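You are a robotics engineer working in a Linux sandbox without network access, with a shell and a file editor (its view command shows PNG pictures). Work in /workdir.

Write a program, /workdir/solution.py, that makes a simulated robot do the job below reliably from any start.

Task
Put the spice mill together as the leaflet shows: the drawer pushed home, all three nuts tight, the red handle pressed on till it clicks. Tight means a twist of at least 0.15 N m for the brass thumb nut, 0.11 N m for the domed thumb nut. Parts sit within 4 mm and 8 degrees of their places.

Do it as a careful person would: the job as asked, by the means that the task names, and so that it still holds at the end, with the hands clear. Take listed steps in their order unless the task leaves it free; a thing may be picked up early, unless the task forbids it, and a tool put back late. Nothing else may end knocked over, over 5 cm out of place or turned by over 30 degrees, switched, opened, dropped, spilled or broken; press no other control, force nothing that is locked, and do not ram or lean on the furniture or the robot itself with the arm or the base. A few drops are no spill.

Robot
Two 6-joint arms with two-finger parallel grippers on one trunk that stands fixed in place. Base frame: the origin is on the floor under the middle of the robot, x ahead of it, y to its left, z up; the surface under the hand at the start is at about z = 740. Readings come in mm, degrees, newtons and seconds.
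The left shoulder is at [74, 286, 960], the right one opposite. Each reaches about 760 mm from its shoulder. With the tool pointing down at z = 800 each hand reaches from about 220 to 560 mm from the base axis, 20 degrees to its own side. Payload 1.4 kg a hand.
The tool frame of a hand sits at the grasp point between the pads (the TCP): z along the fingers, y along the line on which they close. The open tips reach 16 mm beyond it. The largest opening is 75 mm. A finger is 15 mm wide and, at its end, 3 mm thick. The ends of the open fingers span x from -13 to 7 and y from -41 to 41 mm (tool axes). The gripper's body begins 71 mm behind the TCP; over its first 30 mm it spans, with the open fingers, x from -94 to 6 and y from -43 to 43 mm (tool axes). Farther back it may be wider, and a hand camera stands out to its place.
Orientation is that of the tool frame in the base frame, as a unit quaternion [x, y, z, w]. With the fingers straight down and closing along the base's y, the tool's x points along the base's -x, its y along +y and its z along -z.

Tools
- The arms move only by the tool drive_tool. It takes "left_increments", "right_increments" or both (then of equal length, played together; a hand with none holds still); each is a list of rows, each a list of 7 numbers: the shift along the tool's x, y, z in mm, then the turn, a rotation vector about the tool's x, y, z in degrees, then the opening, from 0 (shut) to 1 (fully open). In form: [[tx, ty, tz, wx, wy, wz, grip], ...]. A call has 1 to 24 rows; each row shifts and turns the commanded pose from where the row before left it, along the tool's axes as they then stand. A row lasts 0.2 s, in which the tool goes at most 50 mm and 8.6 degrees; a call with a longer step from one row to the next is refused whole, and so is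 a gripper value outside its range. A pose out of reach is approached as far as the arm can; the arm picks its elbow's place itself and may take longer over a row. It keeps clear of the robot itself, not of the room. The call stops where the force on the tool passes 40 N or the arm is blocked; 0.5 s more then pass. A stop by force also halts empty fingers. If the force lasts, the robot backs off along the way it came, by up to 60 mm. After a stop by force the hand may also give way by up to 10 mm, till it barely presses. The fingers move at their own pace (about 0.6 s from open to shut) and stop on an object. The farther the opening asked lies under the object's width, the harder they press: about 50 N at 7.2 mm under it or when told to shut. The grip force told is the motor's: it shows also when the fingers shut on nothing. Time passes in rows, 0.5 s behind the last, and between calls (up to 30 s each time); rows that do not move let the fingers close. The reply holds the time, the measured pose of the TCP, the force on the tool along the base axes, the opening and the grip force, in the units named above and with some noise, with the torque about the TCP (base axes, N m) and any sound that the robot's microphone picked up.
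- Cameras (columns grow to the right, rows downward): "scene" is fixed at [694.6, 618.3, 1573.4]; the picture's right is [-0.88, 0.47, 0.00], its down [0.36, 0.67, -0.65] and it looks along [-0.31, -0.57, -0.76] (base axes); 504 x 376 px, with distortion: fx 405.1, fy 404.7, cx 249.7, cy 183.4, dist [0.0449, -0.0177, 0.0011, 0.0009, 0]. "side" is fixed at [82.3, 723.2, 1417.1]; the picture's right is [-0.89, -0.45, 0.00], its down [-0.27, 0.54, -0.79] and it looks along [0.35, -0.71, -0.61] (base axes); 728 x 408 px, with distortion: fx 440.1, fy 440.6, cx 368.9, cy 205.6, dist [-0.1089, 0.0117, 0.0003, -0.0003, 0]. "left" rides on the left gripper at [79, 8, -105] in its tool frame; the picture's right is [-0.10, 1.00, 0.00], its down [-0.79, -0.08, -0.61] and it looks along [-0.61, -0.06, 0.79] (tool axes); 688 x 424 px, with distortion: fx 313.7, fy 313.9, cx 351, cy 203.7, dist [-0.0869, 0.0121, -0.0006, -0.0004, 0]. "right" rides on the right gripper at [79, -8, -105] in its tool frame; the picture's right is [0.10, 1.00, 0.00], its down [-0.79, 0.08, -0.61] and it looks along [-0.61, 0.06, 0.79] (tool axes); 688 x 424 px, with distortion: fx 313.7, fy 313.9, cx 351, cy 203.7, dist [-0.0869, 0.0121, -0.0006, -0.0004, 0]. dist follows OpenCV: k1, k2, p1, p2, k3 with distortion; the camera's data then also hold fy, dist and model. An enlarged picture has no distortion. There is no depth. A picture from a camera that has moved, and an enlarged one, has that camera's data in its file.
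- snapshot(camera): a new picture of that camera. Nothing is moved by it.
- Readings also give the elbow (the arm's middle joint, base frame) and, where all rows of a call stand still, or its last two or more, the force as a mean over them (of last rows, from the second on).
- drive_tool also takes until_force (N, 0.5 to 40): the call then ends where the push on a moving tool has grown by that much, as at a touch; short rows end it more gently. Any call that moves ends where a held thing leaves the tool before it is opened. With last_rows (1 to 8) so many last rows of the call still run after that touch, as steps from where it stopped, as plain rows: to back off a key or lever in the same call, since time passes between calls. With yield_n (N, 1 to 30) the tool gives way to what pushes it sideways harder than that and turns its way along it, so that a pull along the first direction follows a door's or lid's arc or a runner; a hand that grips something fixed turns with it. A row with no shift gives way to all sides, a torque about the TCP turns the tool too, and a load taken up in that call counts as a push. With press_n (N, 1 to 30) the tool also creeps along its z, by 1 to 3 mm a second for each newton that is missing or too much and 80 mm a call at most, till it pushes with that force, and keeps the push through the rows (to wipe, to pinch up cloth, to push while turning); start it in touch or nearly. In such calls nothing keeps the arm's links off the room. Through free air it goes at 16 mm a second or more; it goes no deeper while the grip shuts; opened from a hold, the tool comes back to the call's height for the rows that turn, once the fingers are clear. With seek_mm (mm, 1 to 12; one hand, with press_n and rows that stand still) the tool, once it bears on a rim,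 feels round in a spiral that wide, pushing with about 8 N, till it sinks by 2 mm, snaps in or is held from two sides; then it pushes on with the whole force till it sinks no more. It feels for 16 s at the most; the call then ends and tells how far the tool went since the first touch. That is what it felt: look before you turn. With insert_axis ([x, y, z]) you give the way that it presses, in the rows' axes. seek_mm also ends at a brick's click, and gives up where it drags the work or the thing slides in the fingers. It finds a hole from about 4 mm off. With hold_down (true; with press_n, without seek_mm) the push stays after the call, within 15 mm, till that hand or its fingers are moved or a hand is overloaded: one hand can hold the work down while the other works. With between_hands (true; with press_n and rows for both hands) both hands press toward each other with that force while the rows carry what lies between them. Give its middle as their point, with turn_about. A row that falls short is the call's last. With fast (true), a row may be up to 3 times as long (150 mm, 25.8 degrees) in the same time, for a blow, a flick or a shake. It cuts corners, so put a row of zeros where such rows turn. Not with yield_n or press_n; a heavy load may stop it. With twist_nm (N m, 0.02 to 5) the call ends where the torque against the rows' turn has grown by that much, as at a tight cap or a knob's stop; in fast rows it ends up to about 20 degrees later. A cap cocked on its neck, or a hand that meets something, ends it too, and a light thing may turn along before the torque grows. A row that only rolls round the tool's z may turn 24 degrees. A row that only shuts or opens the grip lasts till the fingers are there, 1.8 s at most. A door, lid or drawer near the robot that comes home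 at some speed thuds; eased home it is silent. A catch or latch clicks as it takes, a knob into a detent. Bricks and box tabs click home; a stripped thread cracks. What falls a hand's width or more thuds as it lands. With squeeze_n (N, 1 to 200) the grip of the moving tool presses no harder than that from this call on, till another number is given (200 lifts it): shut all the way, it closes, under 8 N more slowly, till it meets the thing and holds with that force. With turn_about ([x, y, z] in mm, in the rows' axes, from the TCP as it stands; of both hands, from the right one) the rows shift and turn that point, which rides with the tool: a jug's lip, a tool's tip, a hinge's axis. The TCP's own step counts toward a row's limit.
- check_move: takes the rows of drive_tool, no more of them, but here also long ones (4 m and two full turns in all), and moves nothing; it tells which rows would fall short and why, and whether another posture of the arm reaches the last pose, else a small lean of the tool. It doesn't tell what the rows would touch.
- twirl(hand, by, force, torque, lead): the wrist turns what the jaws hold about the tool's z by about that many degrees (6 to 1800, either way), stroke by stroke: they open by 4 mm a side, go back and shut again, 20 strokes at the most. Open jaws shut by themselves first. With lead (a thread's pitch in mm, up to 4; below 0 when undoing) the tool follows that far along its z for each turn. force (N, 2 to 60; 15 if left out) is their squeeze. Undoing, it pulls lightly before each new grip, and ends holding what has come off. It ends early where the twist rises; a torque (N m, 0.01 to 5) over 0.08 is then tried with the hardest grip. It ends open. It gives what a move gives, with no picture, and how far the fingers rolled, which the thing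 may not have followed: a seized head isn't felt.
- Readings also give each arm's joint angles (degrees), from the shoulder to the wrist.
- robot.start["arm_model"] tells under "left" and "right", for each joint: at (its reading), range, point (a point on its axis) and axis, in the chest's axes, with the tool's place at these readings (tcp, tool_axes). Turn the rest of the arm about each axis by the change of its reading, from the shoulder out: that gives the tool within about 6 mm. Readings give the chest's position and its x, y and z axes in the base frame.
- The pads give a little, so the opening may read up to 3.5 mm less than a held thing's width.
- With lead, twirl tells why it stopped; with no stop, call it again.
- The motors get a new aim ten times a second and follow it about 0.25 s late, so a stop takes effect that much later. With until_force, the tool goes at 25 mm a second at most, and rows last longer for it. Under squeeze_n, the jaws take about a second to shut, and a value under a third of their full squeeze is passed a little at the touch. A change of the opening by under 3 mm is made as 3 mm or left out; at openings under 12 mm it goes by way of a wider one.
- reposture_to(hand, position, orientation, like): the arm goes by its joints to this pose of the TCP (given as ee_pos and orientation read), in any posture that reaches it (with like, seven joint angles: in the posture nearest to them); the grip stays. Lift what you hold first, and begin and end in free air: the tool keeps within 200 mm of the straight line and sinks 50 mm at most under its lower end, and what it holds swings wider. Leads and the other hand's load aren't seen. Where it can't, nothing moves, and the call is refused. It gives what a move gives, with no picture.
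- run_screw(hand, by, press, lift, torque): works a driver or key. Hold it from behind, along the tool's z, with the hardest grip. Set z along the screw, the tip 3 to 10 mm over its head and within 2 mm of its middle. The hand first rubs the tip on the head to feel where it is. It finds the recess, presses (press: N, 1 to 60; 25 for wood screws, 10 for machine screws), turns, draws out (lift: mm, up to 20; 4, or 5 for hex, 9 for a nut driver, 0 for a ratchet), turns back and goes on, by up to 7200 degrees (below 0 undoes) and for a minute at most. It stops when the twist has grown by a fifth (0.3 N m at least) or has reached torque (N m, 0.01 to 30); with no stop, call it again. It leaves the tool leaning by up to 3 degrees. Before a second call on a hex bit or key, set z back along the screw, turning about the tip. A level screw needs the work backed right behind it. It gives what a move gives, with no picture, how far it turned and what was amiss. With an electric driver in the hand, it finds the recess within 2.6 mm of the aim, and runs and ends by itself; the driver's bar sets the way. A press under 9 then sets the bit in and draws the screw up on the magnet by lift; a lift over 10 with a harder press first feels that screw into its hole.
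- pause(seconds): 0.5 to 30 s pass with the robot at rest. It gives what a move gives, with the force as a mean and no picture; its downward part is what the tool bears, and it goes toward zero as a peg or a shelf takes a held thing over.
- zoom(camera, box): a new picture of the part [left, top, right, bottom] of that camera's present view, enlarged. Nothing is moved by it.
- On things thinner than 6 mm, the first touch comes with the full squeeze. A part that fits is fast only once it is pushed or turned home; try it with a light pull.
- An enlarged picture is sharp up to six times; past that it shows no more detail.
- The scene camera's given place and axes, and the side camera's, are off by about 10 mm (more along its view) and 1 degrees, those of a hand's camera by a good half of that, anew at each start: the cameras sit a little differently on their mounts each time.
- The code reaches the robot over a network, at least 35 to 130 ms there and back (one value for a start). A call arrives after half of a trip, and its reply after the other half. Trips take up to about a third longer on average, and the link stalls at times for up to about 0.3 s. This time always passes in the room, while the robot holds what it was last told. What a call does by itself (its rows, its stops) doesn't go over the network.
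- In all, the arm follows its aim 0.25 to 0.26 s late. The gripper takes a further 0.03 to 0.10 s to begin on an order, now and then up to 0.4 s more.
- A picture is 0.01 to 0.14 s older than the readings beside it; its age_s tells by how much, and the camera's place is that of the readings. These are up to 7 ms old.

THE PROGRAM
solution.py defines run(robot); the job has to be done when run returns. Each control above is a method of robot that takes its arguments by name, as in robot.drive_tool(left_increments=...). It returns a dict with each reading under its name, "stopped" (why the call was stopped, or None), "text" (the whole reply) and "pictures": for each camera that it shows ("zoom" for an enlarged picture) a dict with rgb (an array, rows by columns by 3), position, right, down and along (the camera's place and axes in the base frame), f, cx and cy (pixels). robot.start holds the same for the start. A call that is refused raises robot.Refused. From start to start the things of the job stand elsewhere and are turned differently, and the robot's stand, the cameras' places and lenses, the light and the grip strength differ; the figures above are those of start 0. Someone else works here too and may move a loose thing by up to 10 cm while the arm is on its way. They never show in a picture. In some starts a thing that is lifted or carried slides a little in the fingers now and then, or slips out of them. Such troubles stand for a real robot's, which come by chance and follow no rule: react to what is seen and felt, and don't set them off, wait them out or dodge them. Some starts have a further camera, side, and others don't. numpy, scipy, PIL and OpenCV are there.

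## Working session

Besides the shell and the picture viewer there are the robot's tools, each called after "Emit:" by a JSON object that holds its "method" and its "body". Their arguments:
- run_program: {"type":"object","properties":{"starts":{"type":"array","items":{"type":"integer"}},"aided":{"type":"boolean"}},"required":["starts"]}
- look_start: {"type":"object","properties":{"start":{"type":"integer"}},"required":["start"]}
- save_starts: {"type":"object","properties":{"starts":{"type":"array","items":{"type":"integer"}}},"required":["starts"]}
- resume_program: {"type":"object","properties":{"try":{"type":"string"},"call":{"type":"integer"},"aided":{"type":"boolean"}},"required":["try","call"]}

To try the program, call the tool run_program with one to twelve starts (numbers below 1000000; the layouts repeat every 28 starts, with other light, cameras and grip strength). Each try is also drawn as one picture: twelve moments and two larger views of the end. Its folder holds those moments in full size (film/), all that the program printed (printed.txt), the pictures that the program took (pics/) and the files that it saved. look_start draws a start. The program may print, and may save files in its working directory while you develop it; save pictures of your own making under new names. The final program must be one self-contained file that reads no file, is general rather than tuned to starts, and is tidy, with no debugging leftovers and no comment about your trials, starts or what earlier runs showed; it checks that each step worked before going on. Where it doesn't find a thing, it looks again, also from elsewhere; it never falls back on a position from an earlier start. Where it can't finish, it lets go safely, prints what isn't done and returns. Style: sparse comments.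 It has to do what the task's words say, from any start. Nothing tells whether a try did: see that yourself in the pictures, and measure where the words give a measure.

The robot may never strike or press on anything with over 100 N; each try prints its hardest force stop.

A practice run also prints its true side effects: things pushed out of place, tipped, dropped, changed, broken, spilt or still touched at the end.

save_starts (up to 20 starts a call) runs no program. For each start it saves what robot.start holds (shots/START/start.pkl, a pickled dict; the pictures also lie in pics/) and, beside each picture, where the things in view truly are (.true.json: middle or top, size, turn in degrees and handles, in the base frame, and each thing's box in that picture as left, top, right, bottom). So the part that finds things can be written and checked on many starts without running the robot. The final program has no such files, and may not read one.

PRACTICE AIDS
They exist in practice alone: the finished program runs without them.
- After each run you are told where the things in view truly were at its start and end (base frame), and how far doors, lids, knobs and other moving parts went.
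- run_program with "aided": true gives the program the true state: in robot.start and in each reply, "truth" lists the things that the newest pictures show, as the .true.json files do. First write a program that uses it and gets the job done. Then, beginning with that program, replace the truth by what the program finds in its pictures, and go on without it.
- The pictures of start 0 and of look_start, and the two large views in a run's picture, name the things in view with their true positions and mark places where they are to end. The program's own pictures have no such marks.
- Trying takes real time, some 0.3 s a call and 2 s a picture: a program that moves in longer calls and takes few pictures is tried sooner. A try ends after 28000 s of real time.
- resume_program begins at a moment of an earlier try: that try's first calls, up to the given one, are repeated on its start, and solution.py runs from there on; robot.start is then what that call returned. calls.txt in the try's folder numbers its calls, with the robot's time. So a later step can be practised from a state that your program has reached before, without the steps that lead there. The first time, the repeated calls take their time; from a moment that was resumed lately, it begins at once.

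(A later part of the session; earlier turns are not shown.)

```bash
cd /workdir; cat src/a_core.py src/b_calib.py
```

```text
"""Assembles the spice mill. Lengths are in mm, angles in degrees, poses are 4x4 matrices."""
import collections
import itertools

import cv2
import numpy as np
from scipy.spatial import cKDTree

TABLE = 740.0
UP = np.array([0.0, 0.0, 1.0])


class Trouble(Exception):
    """A step did not work out."""


# ---------------------------------------------------------------- geometry

def rot(v):
    return cv2.Rodrigues(np.radians(np.asarray(v, float)))[0]


def rotvec(R):
    return np.degrees(cv2.Rodrigues(np.ascontiguousarray(R[:3, :3]))[0].ravel())


def frame(p=(0, 0, 0), R=None):
    T = np.eye(4)
    T[:3, 3] = p
    if R is not None:
        T[:3, :3] = R
    return T


def shift(x=0.0, y=0.0, z=0.0):
    return frame((x, y, z))


def turn(x=0.0, y=0.0, z=0.0):
    return frame(R=rot((x, y, z)))


def twist(x):
    return frame(x[:3], rot(x[3:]))


def inv(T):
    return frame(-T[:3, :3].T @ T[:3, 3], T[:3, :3].T)


def apply(T, P):
    return np.asarray(P, float) @ T[:3, :3].T + T[:3, 3]


def moved(T, d):
    return frame(T[:3, 3] + d, T[:3, :3])


def blend(A, B, t):
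    return frame(A[:3, 3] + t * (B[:3, 3] - A[:3, 3]), A[:3, :3] @ rot(t * rotvec(A[:3, :3].T @ B[:3, :3])))


def norm(v):
    return float(np.linalg.norm(v))


def unit(v):
    return np.asarray(v, float) / np.maximum(np.linalg.norm(v, axis=-1, keepdims=True), 1e-9)


def wrap(a, period=360.0):
    return (a + period / 2) % period - period / 2


def heading(v):
    return float(np.degrees(np.arctan2(v[1], v[0])))


def direction(a):
    return np.array([np.cos(np.radians(a)), np.sin(np.radians(a)), 0.0])


def angle(u, v):
    return float(np.degrees(np.arccos(np.clip(unit(u) @ unit(v), -1, 1))))


def standing(p, yaw=0.0):
    return frame(p, rot((0, 0, yaw)))


def level(pose, height):
    """The pose, set upright at a height."""
    return standing((*pose[:2, 3], height), heading(pose[:2, 0] + (pose[1, 1], -pose[0, 1])))


def pointing(p, yaw, lean=0.0):
    """Tool pose with the fingers down, leaning towards yaw; the camera is on the other side."""
    return frame(p, rot((0, 0, yaw)) @ rot((0, 180 - lean, 0)))


def quaternion_matrix(q):
    v, s = np.array(q[:3], float), norm(q[:3])
    return rot(unit(v) * np.degrees(2 * np.arctan2(s, q[3])))


class Kinematics:
    """Closed-form model of one arm. Angles: azimuth, shoulder, elbow, wrist pitch, wrist yaw, roll."""

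    def __init__(self, model, chest):
        point, at = np.array(model['point']) + chest, model['at']
        self.sign = np.sign(model['axis'][0][2])
        self.base = np.array([*point[0, :2], point[1, 2]])
        self.out = norm(point[1, :2] - point[0, :2])
        self.upper, self.fore = norm(point[3] - point[1]), norm(point[4] - point[3])
        self.bend = at[1] + at[3] - angle(point[4] - point[3], UP)
        link = direction(self.sign * at[0]) * np.sin(np.radians(sum(at[1:5]))) + UP * np.cos(np.radians(sum(at[1:5])))
        self.link = (point[5] - point[4]) @ link
        self.tcp = np.array(model['tool_axes']) @ (np.array(model['tcp']) + chest - point[4] - self.link * link)
        self.tcp[1] = 0.0
        ends = np.array(model['range'])[[0, 1, 3, 4, 5, 6]] - np.array([0, 0, 0, 0, 90, 0])[:, None]
        self.limits = np.sort(ends * np.array([self.sign, 1, 1, 1, self.sign, self.sign])[:, None], axis=1)

    def plane(self, a):
        """Elbow, wrist pitch axis and wrist centre as (outwards, up) from the base."""
        t = np.radians([a[1], a[1] + a[2] - self.bend, a[1] + a[2] + a[3]])
        steps = np.c_[np.sin(t), np.cos(t)] * np.array([[self.upper], [self.fore], [self.link]])
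        return np.cumsum(steps, axis=0) + (self.out, 0)

    def forward(self, a):
        r, z = self.plane(a)[2]
        R = rot((0, 0, a[0])) @ rot((0, a[1] + a[2] + a[3], 0)) @ rot((a[4], 0, 0)) @ rot((0, 0, a[5]))
        return frame(self.base + r * direction(a[0]) + z * UP + R @ self.tcp, R)

    def inverse(self, T):
        w = T[:3, 3] - T[:3, :3] @ self.tcp - self.base
        azimuth = heading(w)
        R = rot((0, 0, -azimuth)) @ T[:3, :3]
        pitch = np.arctan2(R[0, 2], R[2, 2]) % (2 * np.pi)
        r, z = norm(w[:2]) - self.out - self.link * np.sin(pitch), w[2] - self.link * np.cos(pitch)
        c = (r * r + z * z - self.upper ** 2 - self.fore ** 2) / (2 * self.upper * self.fore)
        if abs(c) > 1:
            return None
        elbow = np.arccos(c)
        shoulder = np.arctan2(r, z) - np.arctan2(self.fore * np.sin(elbow), self.upper + self.fore * c)
        shoulder, elbow, pitch, yaw, roll = np.degrees(
            [shoulder, elbow, pitch, -np.arcsin(np.clip(R[1, 2], -1, 1)), np.arctan2(R[1, 0], R[1, 1])])
        return np.array([azimuth, shoulder, elbow + self.bend, pitch - shoulder - elbow - self.bend, yaw, roll])

    def slack(self, a):
        """Degrees to the nearest joint limit or to a stretched elbow."""
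        return min((a - self.limits[:, 0]).min(), (self.limits[:, 1] - a).min(), a[2] - self.bend - 18)

    def levers(self, a):
        """Levers by which the arm's weight bends its joints."""
        elbow, pitch, wrist = self.plane(a)[:, 0]
        pitch_sine, yaw_sine = np.sin(np.radians([a[1] + a[2] + a[3], a[4]]))
        hand = wrist + 45 * pitch_sine
        sideways = yaw_sine * np.cos(np.radians(a[1] + a[2] + a[3]))
        return np.array([0, (elbow + pitch - 500) / 500, (hand - elbow - 250) / 250, (hand - pitch) / 100, sideways, 0])


# ---------------------------------------------------------------- pictures

def gradient_tensor(image):
    """Squared relative colour gradient: its two doubled-angle parts and its size."""
    scale = 1 / (4 * (image.mean(2, keepdims=True) + 40))
    gx, gy = cv2.Sobel(image, -1, 1, 0) * scale, cv2.Sobel(image, -1, 0, 1) * scale
    return np.dstack([(gx * gx - gy * gy).sum(2), 2 * (gx * gy).sum(2), (gx * gx + gy * gy).sum(2)])


class View:
    """A picture and the pose of the camera that took it."""

    def __init__(self, picture):
        self.rgb = picture['rgb']
        self.size = np.array(self.rgb.shape[1::-1])
        self.f = np.array([picture['f'], picture.get('fy', picture['f'])])
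        self.centre = np.array([picture['cx'], picture['cy']])
        self.dist = np.array(picture.get('dist', np.zeros(5)), float)
        u, _, vt = np.linalg.svd(np.array([picture['right'], picture['down'], picture['along']]).T)
        self.pose = self.given = frame(picture['position'], u @ vt)
        self.blocks, self.levels, self.gradients = [], {}, {}

    def level(self, k):
        """The smoothed picture, halved k times."""
        if k not in self.levels:
            self.levels[k] = cv2.pyrDown(self.level(k - 1)) if k else cv2.GaussianBlur(self.rgb.astype(np.float32), (0, 0), 0.7)
        return self.levels[k]

    def gradient(self, k):
        if k not in self.gradients:
            self.gradients[k] = gradient_tensor(self.level(k))
        return self.gradients[k]

    def project(self, P):
        d = apply(inv(self.pose), P)
        ahead = d[..., 2:] > 1
        p = d[..., :2] / np.where(ahead, d[..., 2:], 1)
        r2 = (p * p).sum(-1, keepdims=True)
        if self.dist.any():
            k1, k2, p1, p2 = self.dist[:4]
            p = p * (1 + k1 * r2 + k2 * r2 * r2 + 2 * (p @ (p2, p1))[..., None]) + r2 * (p2, p1)
        return np.where(ahead & (r2 < 2.5), p * self.f + self.centre, -1e4)

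    def rays(self, uv):
        """Directions in the camera's own axes."""
        p = (np.asarray(uv, float).reshape(-1, 1, 2) - self.centre) / self.f
        p = cv2.undistortPointsIter(p, np.eye(3), self.dist, None, None, (3, 30, 1e-7))[:, 0]
        return np.c_[p, np.ones(len(p))]

    def inside(self, uv, margin=0):
        return ((uv >= margin) & (uv <= self.size - 1 - margin)).all(-1)

    def clear(self, margin):
        """Mask of the pixels that lie at least so far from the gripper."""
        uv = np.mgrid[:self.size[1]:4, :self.size[0]:4][::-1].transpose(1, 2, 0) + 1.5
        covered = hidden(self.pose[:3, 3], apply(self.pose, 400 * self.rays(uv)), self.blocks).reshape(uv.shape[:2])
        return cv2.erode(cv2.resize(np.uint8(~covered), self.size), np.ones((2 * margin + 1,) * 2))

    def sample(self, image, uv):
        return cv2.remap(image, uv.astype(np.float32), None, cv2.INTER_LINEAR, borderMode=cv2.BORDER_REPLICATE)


# ---------------------------------------------------------------- one hand

SOFTNESS = np.array([0.72, 0.72, 0.72, 5.5, 5.5, 5.5])  # degrees for each N m
FRICTION = np.array([0.16, 0.27, 0.26, 0.22, 0.13, 0.15])  # degrees by which a moving joint trails


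class Hand:
    """One arm with its gripper and camera. Poses going in and out are true ones, not readings."""

    def __init__(self, robot, name):
        self.robot, self.name, self.reply = robot, name, robot.start
        self.kin = Kinematics(robot.start['arm_model'][name], np.array(robot.start['chest position']))
        self.offsets = np.zeros(6)
        self.sag = np.zeros(6)
        self.root = self.tip = np.eye(4)
        self.lens = View(robot.start['pictures'][name])
        self.camera = self.nominal = inv(self.reading) @ self.lens.given
        self.lead, self.trim, self.lever = np.zeros(6), np.zeros(6), np.zeros(3)
        self.restart()
        self.grip, self.bears, self.held, self.heard = 1.0, 0.0, 0.0, ''
        self.part = self.load = self.taken = None

    @property
    def reading(self):
        return frame(self.reply[self.name + '_ee_pos'], quaternion_matrix(self.reply[self.name + '_orientation']))

    @property
    def pose(self):
        return self.true(self.reading)

    @property
    def width(self):
        return self.reply[self.name + '_grip_width']

    @property
    def force(self):
        return np.array(self.reply[self.name + '_contact_force'])

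    @property
    def squeezes(self):
        return self.reply[self.name + '_finger_force'] > 10

    def true(self, reading, play=0.0):
        a = self.kin.inverse(reading)
        return reading if a is None else self.pose_at(a + (0, 0, 0, 0, play, 0))

    def pose_at(self, a):
        return self.root @ self.kin.forward(a + self.offsets + self.sag * self.kin.levers(a)) @ self.tip

    def angles(self, T):
        """The joint readings at which the tool is truly at T, or None."""
        a = self.kin.inverse(inv(self.root) @ T @ inv(self.tip))
        return None if a is None else a - self.offsets - self.sag * self.kin.levers(a - self.offsets)

    def slack(self, T):
        a = self.angles(T)
        return -99.0 if a is None else self.kin.slack(a)

    def reach(self, T):
        a = self.angles(T)
        if a is None:
            raise Trouble('a pose is out of the %s arm\'s reach' % self.name)
        return a

    def give(self, a):
        """How far the soft joints are bent by the force that the hand bears."""
        heights = np.array([apply(self.kin.forward(a + e), self.lever)[2] for e in (np.zeros(6), *np.eye(6) * 0.1)])
        return self.trim + SOFTNESS * np.degrees((heights[1:] - heights[0]) * 10) * self.borne / 1000

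    def drive(self, path, lead=True, grips=None, **options):
        """Plays one row for each set of joint angles, allowing for friction and load."""
        rows, most = [], 20 if options.get('fast') else 8.4
        for a, self.grip in zip(path, grips or [self.grip] * len(path)):
            self.lead = np.clip(self.lead + 2 * (a - self.goal), -FRICTION, FRICTION) * lead
            self.borne += np.clip(self.bears - self.borne, -2, 2)
            self.goal, aim = a, self.kin.forward(a + self.lead - self.give(a))
            step = inv(self.aim) @ aim
            for k in range(int(max(norm(step[:3, 3]) / 48, norm(rotvec(step)) / most)) + 1, 0, -1):
                between = blend(self.aim, aim, 1 / k)
                step, self.aim = inv(self.aim) @ between, between
                rows.append([*map(float, step[:3, 3]), *map(float, rotvec(step)), float(self.grip)])
        for k in range(0, len(rows), 24):
            self.reply = self.robot.drive_tool(**{self.name + '_increments': rows[k:k + 24]}, **options)
            self.heard += str(self.reply.get('heard') or '')
            if self.reply['stopped']:
                self.restart()
                if 'twist_nm' in options:
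                    return
                raise Trouble('the %s hand was %s' % (self.name, self.reply['stopped']))

    def restart(self):
        """Takes up the command where the robot has left it."""
        self.aim, self.borne = self.reading, 0.0
        self.goal = self.kin.inverse(self.aim)

    def line(self, T, step=25.0):
        """Moves straight to T and eases into it."""
        start = self.pose_at(self.goal)
        count = int(max(norm(T[:3, 3] - start[:3, 3]) / step, norm(rotvec(inv(start) @ T)) / 7)) + 1
        shares = [*np.linspace(0, 1, count + 1)[1:-1], 1 - 0.3 / count, 1.0]
        self.drive([self.reach(blend(start, T, t)) for t in shares])

    def settle(self, T, tolerance=0.7, tries=3, swing=4.0):
        """Comes to rest at T. A dying sway shakes the joints out of their friction."""
        goal = self.reach(T)
        outwards = unit((T[:3, 3] - self.kin.base) * (1, 1, 0))
        sway = self.reach(moved(T, outwards * -1.1 + np.cross(UP, outwards) * 0.8 - UP * 0.3)) - goal
        for _ in range(tries):
            if norm(T[:3, 3] - self.pose[:3, 3]) < tolerance and norm(rotvec(inv(T) @ self.pose)) < 1:
                break
            self.drive([goal - sway * swing * k for k in (1, -0.82, 0.67, -0.55, 0.42, -0.32, 0.25, -0.15, 0.07, 0)], False)
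            self.trim = np.clip(self.trim + 0.6 * (self.kin.inverse(self.reading) - goal), -1.5, 1.5)

    def bear(self, force=0.0, point=None):
        """From the next move on, allows for so much upward force at a point, which then rides with the tool."""
        self.bears = force
        if point is not None:
            self.lever = apply(inv(self.pose), point)

    def press(self, force, point=None):
        """Bears down on what the hand holds or touches, or eases off, by degrees."""
        self.bear(force, point)
        self.drive([self.goal] * int(abs(force - self.borne) / 2 + 2.5))

    def fingers(self, width):
        self.grip = float(np.clip(width / 75, 0, 1))
        for _ in range(3):
            self.drive([self.goal] * 2)
            if self.squeezes if width == 0 else abs(self.width - 75 * self.grip) < 3:
                break

    def pinch(self, width):
        """Shuts the fingers. Tells whether they hold something of the given width."""
        self.fingers(0)
        return abs(self.width + 1 - width) < 3

    def look(self, points=None, pad=6.0):
        """Takes a picture, enlarged round the given points if there are any."""
        if points is None:
            picture = self.robot.snapshot(camera=self.name)['pictures'][self.name]
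        else:
            self.lens.pose = self.pose @ self.camera
            uv = self.lens.project(points)
            reach = pad * self.lens.f[0] / norm(np.mean(points, axis=0) - self.lens.pose[:3, 3])
            low, high = np.clip([uv.min(0) - reach, uv.max(0) + reach], 0, self.lens.size)
            half = self.lens.size / 2 * np.clip(((high - low) / self.lens.size).max(), 1 / 6, 0.98)
            middle = np.clip((low + high) / 2, half, self.lens.size - half)
            box = [int(round(v)) for v in (*(middle - half), *(middle + half))]
            picture = self.robot.zoom(camera=self.name, box=box)['pictures']['zoom']
        view = View(picture)
        view.hand, view.width, view.reading = self, self.width, view.given @ inv(self.nominal)
        return self.locate(view)

    def locate(self, view, pose=None):
        view.pose = self.true(view.reading) @ self.camera if pose is None else pose
        view.tool = view.pose @ inv(self.camera)
        view.blocks = [gripper(view.width).at(view.tool)]
        return view

    def ascent(self, a, height):
        """Joint angles on the way up to a height. The tool leans outwards only where it has to."""
        path = [a]
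        while self.pose_at(a)[2, 3] < height and len(path) < 40:
            b = self.angles(moved(self.pose_at(a), 12 * UP))
            a = b if b is not None and self.kin.slack(b) > min(2, self.kin.slack(a)) else a - (0, 1.5, 0, 0, 0, 0)
            path.append(a)
        return path

    def rise(self, by):
        self.drive(self.ascent(self.goal, self.pose_at(self.goal)[2, 3] + by - 6))

    def steps(self, path, size):
        """Joint angles along a path, so close that the tool goes no farther than size from one to the next."""
        found = []
        for a, b in zip(path, path[1:]):
            A, B = self.kin.forward(a), self.kin.forward(b)
            count = int(np.ceil(max(norm(B[:3, 3] - A[:3, 3]), 4.7 * np.abs(b - a).max(), 5 * norm(rotvec(inv(A) @ B))) / size))
            found += [a + (b - a) * (k + 1) / count for k in range(count)]
        return found

    def swing(self, path):
        """Moves through a list of joint angles."""
        way = [self.goal]
        way += self.steps(way + path, 38) or path[-1:]
        way.insert(-1, 0.3 * way[-2] + 0.7 * way[-1])
        self.drive(way[1:])


# ---------------------------------------------------------------- self-calibration

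def table_features(view):
    """Features of the picture as it would look from straight above: table places, rays and descriptors."""
    scale, reach = 0.9, 400
    ticks = np.arange(-reach, reach, scale)
    corner = view.pose[:2, 3] + 120 * unit(view.pose[:2, 2]) - reach
    x, y = np.meshgrid(ticks + reach + corner[0], ticks + reach + corner[1])
    uv = view.project(np.dstack([x, y, np.full_like(x, TABLE)]))
    clear = view.sample(view.clear(8), uv) * view.inside(uv)
    clear = cv2.erode(clear, np.ones((11, 11))) * (np.hypot(x - view.pose[0, 3], y - view.pose[1, 3]) < 460)
    grey = view.sample(np.log(cv2.cvtColor(view.rgb, cv2.COLOR_RGB2GRAY).astype(np.float32) + 10), uv)
    grey = cv2.GaussianBlur(grey, (0, 0), 1) - cv2.GaussianBlur(grey, (0, 0), 9)
    grey = (128 + 100 * np.tanh(grey / 0.06)).astype(np.uint8)
    sift = cv2.SIFT_create(2500, contrastThreshold=0.02)
    points = [cv2.KeyPoint(*at, size, 0, 0, octave) for at, (size, octave) in
              {k.pt: (k.size, k.octave) for k in sift.detect(grey, clear)}.items()]
    points, descriptors = sift.compute(grey, points)
    xy = np.array([k.pt for k in points]) * scale + corner
    return xy, view.rays(view.project(np.c_[xy, np.full(len(xy), TABLE)])), descriptors


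def match_views(views):
    """Pairs of rays that meet on the table: (first view, second view, first ray, second ray)."""
    features = [table_features(v) for v in views]
    random, found = np.random.default_rng(0), []
    for i, j in itertools.combinations(range(len(views)), 2):
        (xa, ra, da), (xb, rb, db) = features[i], features[j]
        near = np.hypot(*(xa.T[:, :, None] - xb.T[:, None]).astype(np.float32)) < (50 if views[i].hand is views[j].hand else 80)
        unlike = np.where(near, (da * da).sum(1)[:, None] + (db * db).sum(1) - 2 * da @ db.T, np.inf)
        best = np.argpartition(unlike, 1, axis=1)[:, :2]
        first, second = np.take_along_axis(unlike, best, 1).T
        a = np.flatnonzero((first < 0.56 * second) & np.isfinite(second))
        if len(a) < 15:
            continue
        agree = cv2.findHomography(xa[a], xb[best[a, 0]], cv2.RANSAC, 2.5)[1]
        if agree is not None and agree.sum() >= 15:
            a = random.permutation(a[agree.ravel() > 0])[:50]
            found.append((np.full(len(a), i), np.full(len(a), j), ra[a], rb[best[a, 0]]))
    if len(found) < len(views):
        raise Trouble('the table shows too little to calibrate the arms on')
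    return [np.concatenate(column) for column in zip(*found)]


def transfer_error(A, B, a, b, height):
    """How far each ray of A, followed to the table, misses its ray in B (pixels), and the other way round."""
    def miss(A, B, a, b):
        ray = np.einsum('nij,nj->ni', A[:, :3, :3], a)
        spot = A[:, :3, 3] + ray * (height - A[:, 2, 3:]) / ray[:, 2:]
        seen = np.einsum('nji,nj->ni', B[:, :3, :3], spot - B[:, :3, 3])
        return (seen[:, :2] / seen[:, 2:] - b[:, :2]) * 314
    return np.c_[miss(A, B, a, b), miss(B, A, b, a)]


def calibrate(hands, views):
    """Finds the joints' offsets and sag that make all views of the table agree."""
    first, second, a, b = match_views(views)
    count, own = len(views), 21
    spread = np.r_[np.tile([2, 1, 1, 1.5, 2.5, 3, 1, 0.5, 1, 0.15, 0.15, 0.01, 0.1, 0.06, 0.08, 3, 3, 3, 0.4, 0.8, 0.01], len(hands)),
                   np.tile([0.15, 0.25, 0.25, 0.25, 0.05, 0.05, 0.05], count)]
    extra = own * len(hands)

    def camera(x, k):
        hand = views[k].hand
        mine, each = x[own * hands.index(hand):][:own], x[extra + 7 * k:][:7]
        hand.offsets, hand.tip = mine[:6], twist(mine[6:12])
        hand.sag = np.r_[0, mine[12:15] + (0.45, 0.25, 0.73), 0.9, 0]
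        hand.root = frame(hand.kin.base) @ twist(mine[15:]) @ frame(-hand.kin.base)
        return hand.true(views[k].reading, each[0]) @ hand.camera @ twist(each[1:])

    x = np.zeros(len(spread))
    nudges = [twist(1e-3 * e) for e in np.eye(6)]
    for scale in (40, 20, 10, 6, 4, 3, 2, 1.5, 1.5, 1.5):
        poses = np.array([camera(x, k) for k in range(count)])
        chain = np.zeros((count, 6, len(x)))
        for k in range(count):
            start = own * hands.index(views[k].hand)
            for n in (*range(start, start + own), *range(extra + 7 * k, extra + 7 * k + 7)):
                change = inv(poses[k]) @ camera(x + 1e-2 * (np.arange(len(x)) == n), k)
                chain[k, :, n] = np.r_[change[:3, 3], rotvec(change)] * 1e2
        A, B = poses[first], poses[second]
        error = transfer_error(A, B, a, b, TABLE)
        slopes = np.stack([transfer_error(A @ d, B, a, b, TABLE) for d in nudges] +
                          [transfer_error(A, B @ d, a, b, TABLE) for d in nudges], axis=2)
        slopes = (slopes - error[..., None]) * 1e3
        weight = 0.1 / (1 + (error ** 2).sum(1) / scale ** 2) ** 2
        index = np.c_[first[:, None] * 6 + np.arange(6), second[:, None] * 6 + np.arange(6)]
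        H, g = np.zeros((6 * count, 6 * count)), np.zeros(6 * count)
        np.add.at(H, (index[:, :, None], index[:, None]), np.einsum('nki,nkj,n->nij', slopes, slopes, weight))
        np.add.at(g, index, np.einsum('nki,nk,n->ni', slopes, error, weight))
        chain = chain.reshape(6 * count, -1)
        x = x - np.linalg.solve(chain.T @ H @ chain + np.diag(spread ** -2.0), chain.T @ g + x / spread ** 2)
    for k, view in enumerate(views):
        view.hand.locate(view, camera(x, k))
    good = np.linalg.norm(error, axis=1) < 2.5
    note('calib', round(good.mean(), 2), good.sum(), x[:extra].reshape(2, -1), x[extra:].reshape(-1, 7).std(0))
    if good.mean() < 0.4:
        raise Trouble('the views of the table do not agree')


def find_mount(hand, view):
    """Finds where the camera sits from a picture of the open fingers. Tells whether they showed."""
    view.pose, view.blocks = hand.nominal, []
    fingers, seen = fit(Shape(*finger_pair(view.width), crease=180), [view], np.eye(4), (5, 4, 6, 0.4, 0.4, 0.4))
    hand.camera = inv(fingers) @ hand.nominal
    return seen > 0.6
```

```bash
cd /workdir; cat src/c_fit.py src/d_shapes.py
```

```text
# ---------------------------------------------------------------- fitting shapes to pictures

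def loft(rings, T=np.eye(4)):
    """Mesh through anticlockwise rings of points that run up the outside and down the inside."""
    count, sides = np.shape(rings)[:2]
    here = np.arange(count * sides)
    beside = here - here % sides + (here + 1) % sides
    faces = np.r_[np.c_[here, beside, beside + sides], np.c_[here, beside + sides, here + sides]]
    return apply(T, np.reshape(rings, (-1, 3))), faces % len(here)


def solid(rings, T=np.eye(4)):
    ends = [np.broadcast_to(np.mean(ring, axis=0), np.shape(ring)) for ring in (rings[0], rings[-1])]
    return loft([ends[0], *rings, ends[1]], T)


def lathe(profile, T=np.eye(4), sides=28):
    """Round mesh with the given (radius, height) profile."""
    circle = np.array([direction(360 * k / sides) for k in range(sides)]) * (1 + 3.3 / sides ** 2)
    return loft([circle * r + UP * z for r, z in profile], T)


def block(x, y, z, corner=0.0, inset=None, T=np.eye(4)):
    """Box with rounded upright edges. With insets, one for each height in z, its walls follow that profile."""
    def ring(height, inset):
        radius = max(corner - inset, 0.01)
        return [(x[i] + (1 - 2 * i) * (inset + radius), y[j] + (1 - 2 * j) * (inset + radius), height) + radius * direction(90 * k + a)
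                for k, (i, j) in enumerate(((1, 1), (0, 1), (0, 0), (1, 0))) for a in ((0, 30, 60, 90) if corner else (45,))]
    return solid([ring(*level) for level in zip(z, inset or (0, 0))], T)


class Shape:
    """A triangle mesh that knows which of its edges show from where."""

    def __init__(self, *pieces, crease=38):
        starts = np.cumsum([0] + [len(points) for points, _ in pieces])
        self.points = np.vstack([points for points, _ in pieces])
        faces = np.vstack([faces + start for (_, faces), start in zip(pieces, starts)])
        a, b, c = self.points[faces.T]
        normals = np.cross(b - a, c - a)
        real = np.linalg.norm(normals, axis=1) > 1e-6
        self.faces, self.normals = faces[real], unit(normals[real])
        ends = np.sort(self.faces[:, [0, 1, 1, 2, 2, 0]].reshape(-1, 2), axis=1)
        order = np.lexsort(ends.T)
        pair = np.flatnonzero((ends[order[1:]] == ends[order[:-1]]).all(1))
        self.edges, self.sides = ends[order[pair]], np.c_[order[pair], order[pair + 1]] // 3
        self.sharp = np.prod(self.normals[self.sides], axis=1).sum(1) < np.cos(np.radians(crease))

    def at(self, T):
        return apply(T, self.points), self.faces

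    def outline(self, eye, spacing):
        """Evenly spaced spots on the edges that face the eye: their edges' ends and how far along they lie."""
        facing = (((eye - self.points[self.faces[:, 0]]) * self.normals).sum(1) > 0)[self.sides]
        ends = self.edges[(facing[:, 0] != facing[:, 1]) | self.sharp & facing[:, 0]]
        a, b = unit(self.points[ends.T] - eye)
        length = np.r_[0, np.cumsum(np.linalg.norm(a - b, axis=1) + 1e-9)]
        spots = np.interp(np.arange(spacing / 2, length[-1], spacing), length, np.arange(len(length)))
        return ends[spots.astype(int)], (spots % 1)[:, None]


def hidden(eye, P, pieces):
    """Which of the points lie behind one of the meshes."""
    corners = np.vstack([points[faces] for points, faces in pieces]) - eye
    volume = np.linalg.det(corners)
    inverse = np.linalg.inv(corners[volume < -1e-3]).astype(np.float32)
    a, b, c = (P - eye).astype(np.float32) @ inverse.transpose(2, 1, 0)
    return ((np.minimum(np.minimum(a, b), c) >= 0) & (a + b + c > 1.004)).any(1)


class Edges:
    """The spots on a shape's edges that a view should show."""

    def __init__(self, view, shape, T, others=(), spacing=6.0, most=400):
        eye = view.pose[:3, 3]
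        self.view = view
        span = np.ptp(shape.points, axis=0).max() / norm(eye - apply(T, shape.points.mean(0)))
        ends, share = shape.outline(apply(inv(T), eye), min(spacing / view.f[0], span / 9))
        a, b = shape.points[ends.T]
        P = a + share * (b - a)
        keep = np.flatnonzero(view.inside(view.project(apply(T, P)), 4))
        keep = keep[::len(keep) // (2 * most) + 1]
        keep = keep[~hidden(eye, apply(T, P[keep]), [shape.at(T), *view.blocks, *others])]
        self.ends, self.share, self.P, self.along = ends[keep], share[keep], P[keep], unit(b - a)[keep]
        self.place(T)

    def place(self, T):
        self.uv = self.view.project(apply(T, self.P))
        self.tangent = unit(self.view.project(apply(T, self.P + 0.1 * self.along)) - self.uv)
        self.normal = self.tangent[:, ::-1] * (1, -1)

    def slopes(self, T):
        """Pixels by which each spot moves for each of the six small motions of the shape."""
        return np.stack([self.view.project(apply(T @ nudge, self.P)) - self.uv for nudge in NUDGES], axis=2) * 1e3

    def search(self, level, reach):
        """Colour steps across each spot: where they lie (pixels) and how clear they are (0 to 1)."""
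        size, t = 2 ** level, np.arange(-reach - 2, reach + 3)
        across = self.uv[:, None] / size + self.normal[:, None] * t[:, None]
        strip = sum(self.view.sample(self.view.level(level), across + s * self.tangent[:, None]) for s in (-2.5, -1.2, 0, 1.2, 2.5)) / 5
        step = np.linalg.norm(strip[:, 2:] - strip[:, :-2], axis=2)
        before, step, after = step[:, :-2], step[:, 1:-1], step[:, 2:]
        contrast = step / (strip[:, 2:-2].mean(2) + 40)
        clear = (step > before) * (step >= after) * contrast ** 2 / (contrast ** 2 + 0.09 ** 2)
        return size * (t[2:-2] + np.clip((after - before) / (2 * (2 * step - before - after) + 1e-6), -0.5, 0.5)), clear


NUDGES = [twist(1e-3 * e) for e in np.eye(6)]


def slide(edges, T, spread, level, count):
    """Different poses that line a shape up with the picture, sought by trial over its whole likely range."""
    gradient, some = edges.view.gradient(level), slice(None, None, len(edges.P) // 120 + 1)
    uv, normal = edges.uv[some, None] / 2 ** level, edges.normal[some, None].astype(np.float32)
    slopes = edges.slopes(T)[some] * spread / 2 ** level
    metric = np.einsum('nij,nik->jk', slopes, slopes) / len(uv)
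    jitter = np.linalg.cholesky(np.linalg.inv(metric + 4 * np.eye(6))).T
    random = np.random.default_rng(0)
    steps = random.normal(size=(4000, 6)) * random.uniform(0.3, 1.5, (4000, 1))
    for size in (2.0, 1.2, 0.7, 0.0):
        score = edge_strength(edges.view.sample(gradient, uv + (slopes @ steps.T).transpose(0, 2, 1)), normal).mean(0)
        ranked, best = steps[np.argsort(0.004 * (steps ** 2).sum(1) - score)], []
        while len(ranked) and len(best) < (40 if size else count):
            best.append(ranked[0])
            ranked = ranked[((ranked - ranked[0]) @ metric * (ranked - ranked[0])).sum(1) > (1 if size else 4)]
        steps = np.r_[best, np.repeat(best, 25, axis=0) + size * random.normal(size=(25 * len(best), 6)) @ jitter]
    return [T @ twist(step * spread) for step in best]


def edge_strength(gradient, normal):
    """How clearly (0 to 1) a picture's gradient shows an edge with this normal."""
    x, y = normal[..., 0], normal[..., 1]
    power = np.maximum(gradient[..., 0] * (x * x - y * y) + gradient[..., 1] * 2 * x * y - 0.5 * gradient[..., 2], 0)
    return power / (power + 0.002 + 0.2 * gradient[..., 2])


def snap(shape, views, guess, T, spread, others, levels):
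    """Draws a shape onto the nearest edges. Returns its pose and the share of its edges that show there."""
    for level in levels:
        found = [e for e in (Edges(view, shape, T, others) for view in views) if len(e.P)]
        if not found:
            return T, 0.0
        across = np.vstack([np.einsum('nij,ni->nj', e.slopes(T), e.normal) for e in found])
        places, clear = (np.vstack(column) for column in zip(*(e.search(level, 6) for e in found)))
        off = inv(guess) @ T
        off, x = np.r_[off[:3, 3], rotvec(off)], np.zeros(6)
        for blur in np.array([2.5, 2.5, 2, 1.5, 1.2, 1, 0.8, 0.8]) * 2 ** level:
            near = clear * np.exp(-0.5 * ((places - (across @ x)[:, None]) / blur) ** 2)
            weight = near / (near.sum(1, keepdims=True) + 0.15) * 0.1 / blur ** 2
            x = np.linalg.solve(across.T * weight.sum(1) @ across + np.diag(spread ** -2), across.T @ (weight * places).sum(1) - off / spread ** 2)
        T = T @ twist(x)
    return T, float((clear * np.exp(-0.5 * ((places - (across @ x)[:, None]) / 1.3) ** 2)).max(1).mean())


def fit(shape, views, guess, spread, others=(), tries=3):
    """Pose of a shape from its edges in the views, and the share of them that show.
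    Spread tells how far it may lie from the guess, in its own axes."""
    spread, edges = np.array(spread, float), Edges(views[-1], shape, guess, others)
    if len(edges.P) < 12:
        return guess, 0.0
    top = int(np.clip(np.log2(np.ptp(edges.uv, axis=0).max() / 45), 0, 2))
    starts = [guess] + (slide(edges, guess, spread, top, tries) if tries else [])
    T = max((snap(shape, views, guess, T, spread, others, (top, max(top - 1, 0))) for T in starts), key=lambda found: found[1])[0]
    return snap(shape, views, guess, T, spread, others, (0, 0))


def refit(pieces, views, pivot, spread, others=(), tries=3):
    """How well meshes show in the views, and the motion that brings them onto their edges. Spread is given in the pivot's axes."""
    shape = Shape(*[(apply(inv(pivot), points), faces) for points, faces in pieces])
    T, seen = fit(shape, views, pivot, spread, others, tries)
    return seen, T @ inv(pivot)


# ---------------------------------------------------------------- the gripper and the parts

FINGER = np.array([(-70, -90, 2.5, 24), (-50.1, -61.4, 2.5, 23.86), (-30, -46.9, 2.2, 15.61), (-10.4, -28.5, 0.58, 7.64), (16, -6.4, 0, 2.84)])
HOUSINGS = np.array([((-94, -45, -120), (7, 45, -59)), ((-80, -36, -150), (-8, 36, -120)), ((-134, -90, -230), (46, 90, -140)),
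                     ((66, -25, -131), (103, 25, -93)), ((-14, -15, -135), (70, 15, -105))], float)
AROUND = range(0, 360, 15)
LEANS = (-20, -10, 0, 10, 18, 26, 34, 42, 46, 49)
SIDEWAYS = (-90, -60, -50, 50, 60, 75, 90)
UNDER = (-120, -105, -75, 55, 105, 120, 128, 135)


def finger_pair(width):
    rings = np.array([[(6, inner, z), (6, outer, z), (3 + back / 2, outer, z), (back, inner + 2, z), (back, inner, z)]
                      for z, back, inner, outer in FINGER]) + (0, width / 2, 0)
    return solid(rings), solid(rings[:, ::-1] * (1, -1, 1))


def gripper(width):
    return Shape(*finger_pair(width), block((-94, 7), (-45, 45), (-100, -59)))


def box_distance(P, low, high):
    return np.maximum(low - P, P - high).max(1)


def gripper_distance(P, shut, opened):
    """Distance of points in the tool frame from the hand, with the fingers anywhere between two widths."""
    x, y, z = P.T
    back, outer = np.interp(z, FINGER[:, 0], FINGER[:, 1]), np.interp(z, FINGER[:, 0], FINGER[:, 3])
    finger = np.max([z - 16, -80 - z, x - 6, 0.77 * (back - x), shut / 2 - abs(y), 0.93 * (abs(y) - opened / 2 - outer)], axis=0)
    return np.min([finger, *(box_distance(P, *box) for box in HOUSINGS)], axis=0)


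def gripper_corners(width):
    tips = [(x, side * (width / 2 + y), z) for z, back, inner, outer in FINGER[[0, 4]] for x in (back, 6) for y in (0, outer) for side in (1, -1)]
    return np.array(tips + [corner for box in HOUSINGS for corner in itertools.product(*box.T)])


def surface_points(piece, spacing=4.0):
    points, faces = piece
    a, b, c = points[faces.T]
    size = np.cumsum(np.linalg.norm(np.cross(b - a, c - a), axis=1) / 2 + 1e-9)
    chosen = np.searchsorted(size, np.arange(0, size[-1], spacing ** 2))
    shares = np.random.default_rng(0).dirichlet((0.6, 0.6, 0.6), len(chosen))
    return np.einsum('nk,nkj->nj', shares, points[faces[chosen]])


def disc_profile(inner, outer, height, inside, outside):
    """A ring with chamfers of the given sizes."""
    lower = [(inner, inside), (inner + inside, 0), (outer - outside, 0), (outer, outside)]
    return lower + [(r, height - z) for r, z in lower[::-1]]


def peg(radius, low, high, T):
    return lathe([(0, low), (radius, low), (radius, high - 0.8), (radius - 0.8, high), (0, high)], T, 14)


def rim(radius, height, T=np.eye(4)):
    """The edge of a hole in a flat top."""
    return lathe([(radius, height), (radius + 0.01, height), (radius, height + 0.02)], T)


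Grip = collections.namedtuple('Grip', 'pose width lean')


def grips(point, width, floor, beyond=5.0, yaws=AROUND, leans=LEANS):
    """Tool poses that pinch a part at a point, with the tips past it but above the floor."""
    found = []
    for yaw, lean in itertools.product(yaws, leans):
        room = (point[2] - floor - 6.2 * abs(np.sin(np.radians(lean)))) / np.cos(np.radians(min(abs(lean), 85)))
        found.append(Grip(pointing(point, yaw, lean) @ shift(z=np.clip(room, 1.5, beyond) - 16), width, lean))
    return found


def round_grips(height, width, floor, beyond, length):
    """Grips across a round part from all sides, and from end to end, for when it lies."""
    ends = [Grip(shift(z=length / 2) @ turn(z=yaw) @ turn(x=side * 90) @ shift(z=min(beyond, width / 5) - 16), length, side * 180)
            for yaw in range(0, 360, 6) for side in (1, -1)]
    return grips((0, 0, height), width, floor, beyond, leans=LEANS + SIDEWAYS + UNDER) + ends


# Colours as the logarithms of green, of red over green and of blue over green.
WALNUT, PINE, STEEL, IRON = (4.1, 0.34, -0.29), (4.55, 0.25, -0.36), (4.5, 0.08, -0.1), (3.75, 0.01, -0.02)
BRASS, WHITE, RED, GREEN, CREAM = (4.45, 0.28, -1.04), (4.95, 0.05, -0.09), (3.9, 0.95, -0.11), (4.6, -0.12, -0.19), (5.1, 0.08, -0.12)


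class Part:
    """A thing of the job. Its origin is at the foot of its axis; once it is on the mill, seat is its pose there."""

    def __init__(self, name, pieces, colour, weight=0.0, grips=(), spin=True, flips=False):
        self.name, self.shape, self.colour, self.weight = name, Shape(*pieces), colour, weight
        self.grips, self.spin, self.flips = grips, spin, flips
        self.cloud = surface_points(self.shape.at(np.eye(4)))
        self.box = np.array([self.shape.points.min(0), self.shape.points.max(0)])
        self.height, self.radius = self.box[1, 2], np.linalg.norm(self.shape.points[:, :2], axis=1).max()
        self.pose = self.seat = self.last = None

    @property
    def middle(self):
        return apply(self.pose, self.box.mean(0))

    @property
    def mesh(self):
        return self.shape.at(self.pose)

    def corners(self, T):
        return apply(T, list(itertools.product(*self.box.T)))


STUDS = (shift(-54, 54), shift(54, -54))
CRANK = shift(z=147) @ turn(z=-90)
DROOPING = CRANK @ shift(11) @ turn(y=3) @ shift(-11)
PIN = shift(88)
HANDLE = PIN @ shift(z=5)
DRAWER = shift(-62.2, 0, 12)


def make_parts():
    turns = (np.eye(4), turn(z=180))
    body = [block((-64, 72), (-72, 72), (0, 12), 2), block((-70.2, 70.2), (-70.2, 70.2), (66, 76), 6.5),
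            block((-62.2, 62), (47.4, 61.8), (12, 66)), block((-62.2, 62), (-61.8, -47.4), (12, 66)),
            block((50, 61.9), (-47.4, 47.4), (12, 66)), rim(20.5, 76), *(peg(2.85, 76, 100.2, T) for T in STUDS)]
    drawer = [block((-7.7, 0), (-52.8, 52.8), (0, 41.3), 1),
              block((0, 100.2), (-46.1, 46.1), (0, 2, 33.4, 35, 36, 36, 35, 33.4, 4.4), 3, (1, 0, 0, 0.4, 1.8, 3.5, 4.9, 5.3, 5.3)),
              lathe([(0, 0), (4.7, 0), (4.7, 6.3), (8.8, 9.2), (8.8, 18.7), (7.3, 20.2), (0, 20.2)], shift(-7.7, 0, 21.2) @ turn(y=-90), 16)]
    hopper = [lathe([(25.5, 0), (31.05, 0), (31.05, 13), (29.2, 13), (41.9, 35.8), (38.8, 35.8), (25.5, 13)], sides=36),
              lathe([(4.2, 34.5), (10.1, 34.5), (10.1, 49.3), (9.4, 50), (5.7, 50), (4.2, 48.5)], sides=20),
              *(block((9, 41), (-4, 4), (34.4, 38.2), T=T) for T in turns), *(block((28, 88), (-12.05, 12.05), (0, 3.5), 6.3, T=T) for T in turns),
              *(rim(3.55, 3.5, T @ shift(76.4)) for T in turns)]
    crank = [lathe([(4.1, 0), (11.03, 0), (11.03, 15.1), (10.33, 15.8), (5.05, 15.8), (4.1, 14.85)]), block((8, 95.8), (-6.7, 6.7), (0, 5), 1),
             peg(2.92, 5, 23.6, PIN)]
    ring = [(14.7, 0), (19, 0), (20, 1), (20, 16), (24.5, 16), (24.5, 27), (23.5, 28), (18.95, 28), (14.7, 15.8)]
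    spindle = [(0, 0), (3, 0), (3, 10), (13.5, 10), (8, 29.3), (3.93, 29.3), (3.93, 109.7), (2.85, 110.4), (2.85, 122.8), (2.05, 123.6), (0, 123.6)]
    nut = [(3.3, 0), (7.7, 0), (7.7, 7.3), (11.25, 7.3), (11.25, 19.3), (11, 20), (4.16, 20), (3.3, 19.15)]
    wheel = [(4.47, 0), (16.7, 0), (16.7, 8.55), (16.58, 9), (5.28, 9), (4.47, 8.2)]
    dome = [(3.2, 0.8), (4.05, 0), (10.4, 0), (10.9, 0.5), (10.9, 13.7), (10.65, 13.9), (10, 16.7), (8.05, 19.7), (4.8, 22), (0, 23), (0, 10), (3.2, 10)]
    handle = [(3, 1.5), (4.5, 0), (8.9, 0), (12.92, 10), (13, 18), (11.96, 26), (7.85, 31.2), (4, 32.6), (0, 33), (0, 19), (3, 19)]
    walls = [g for y in (43.5, -43.5) for g in grips((45, y, 30), 5.3, 0, 10, (0, 180))]
    walls += grips((-1.2, -20, 33), 13, 0, 8, (90,)) + grips((-1.2, 20, 33), 13, 0, 8, (270,))
    ledges = [g for y in (45.3, -45.3) for g in grips((0, y, 72), 49.7, 0, 6, (0, 180))]
    washer = [lathe(disc_profile(3.55, 10.5, 3, 0.6, 0.5))]
    flat = [Grip(pointing((0, 0, 1), yaw, lean) @ shift(-min(lean / 3, 4), 0, -16), 21, lean) for yaw in AROUND for lean in (1, 12, 24)]
    parts = [Part('body', body, WALNUT, 0, ledges, spin=False),
             Part('spindle', [lathe(spindle, sides=16)], STEEL, 1.05, grips((0, 0, 98), 7.9, 0, 12) + grips((0, 0, 80), 7.9, 0, 3, leans=SIDEWAYS + UNDER)),
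             Part('crank', crank, IRON, 0.8, grips((0, 0, 12), 22, 6, 6), spin=False),
             *(Part(which + ' washer', washer, STEEL, 0.07, grips((0, 0, 2), 21, -2.5, 3) + flat, flips=True) for which in ('first', 'second')),
             Part('hopper', hopper, IRON, 3, grips((0, 0, 46), 20.2, 39.5, 7), spin=False),
             Part('drawer', drawer, PINE, 1, walls, spin=False),
             Part('wheel', [lathe(wheel, sides=36)], BRASS, 0.6, round_grips(6, 33.6, 1.8, 4.2, 9), flips=True),
             *(Part(which + ' brass nut', [lathe(nut)], BRASS, 0.5, round_grips(14, 22.8, 6, 6, 20)) for which in ('first', 'second')),
             Part('handle', [lathe(handle, sides=24)], RED, 0.15, round_grips(16, 26, 2, 7, 33)),
             Part('spacer', [lathe(disc_profile(4.42, 8.02, 12, 0.82, 0.5))], WHITE, 0.02, round_grips(7.5, 16, 2, 4, 12), flips=True),
             Part('ring burr', [lathe(ring, sides=36)], STEEL, 1.5, round_grips(23.5, 49, 17.5, 6, 28)),
             Part('domed nut', [lathe(dome)], STEEL, 0.5, round_grips(9, 22, 2.5, 5.5, 23))]
    parts[0].cloud = parts[0].cloud[np.hypot(*parts[0].cloud.T[:2]) > 20.4]
    return {part.name: part for part in parts}
```

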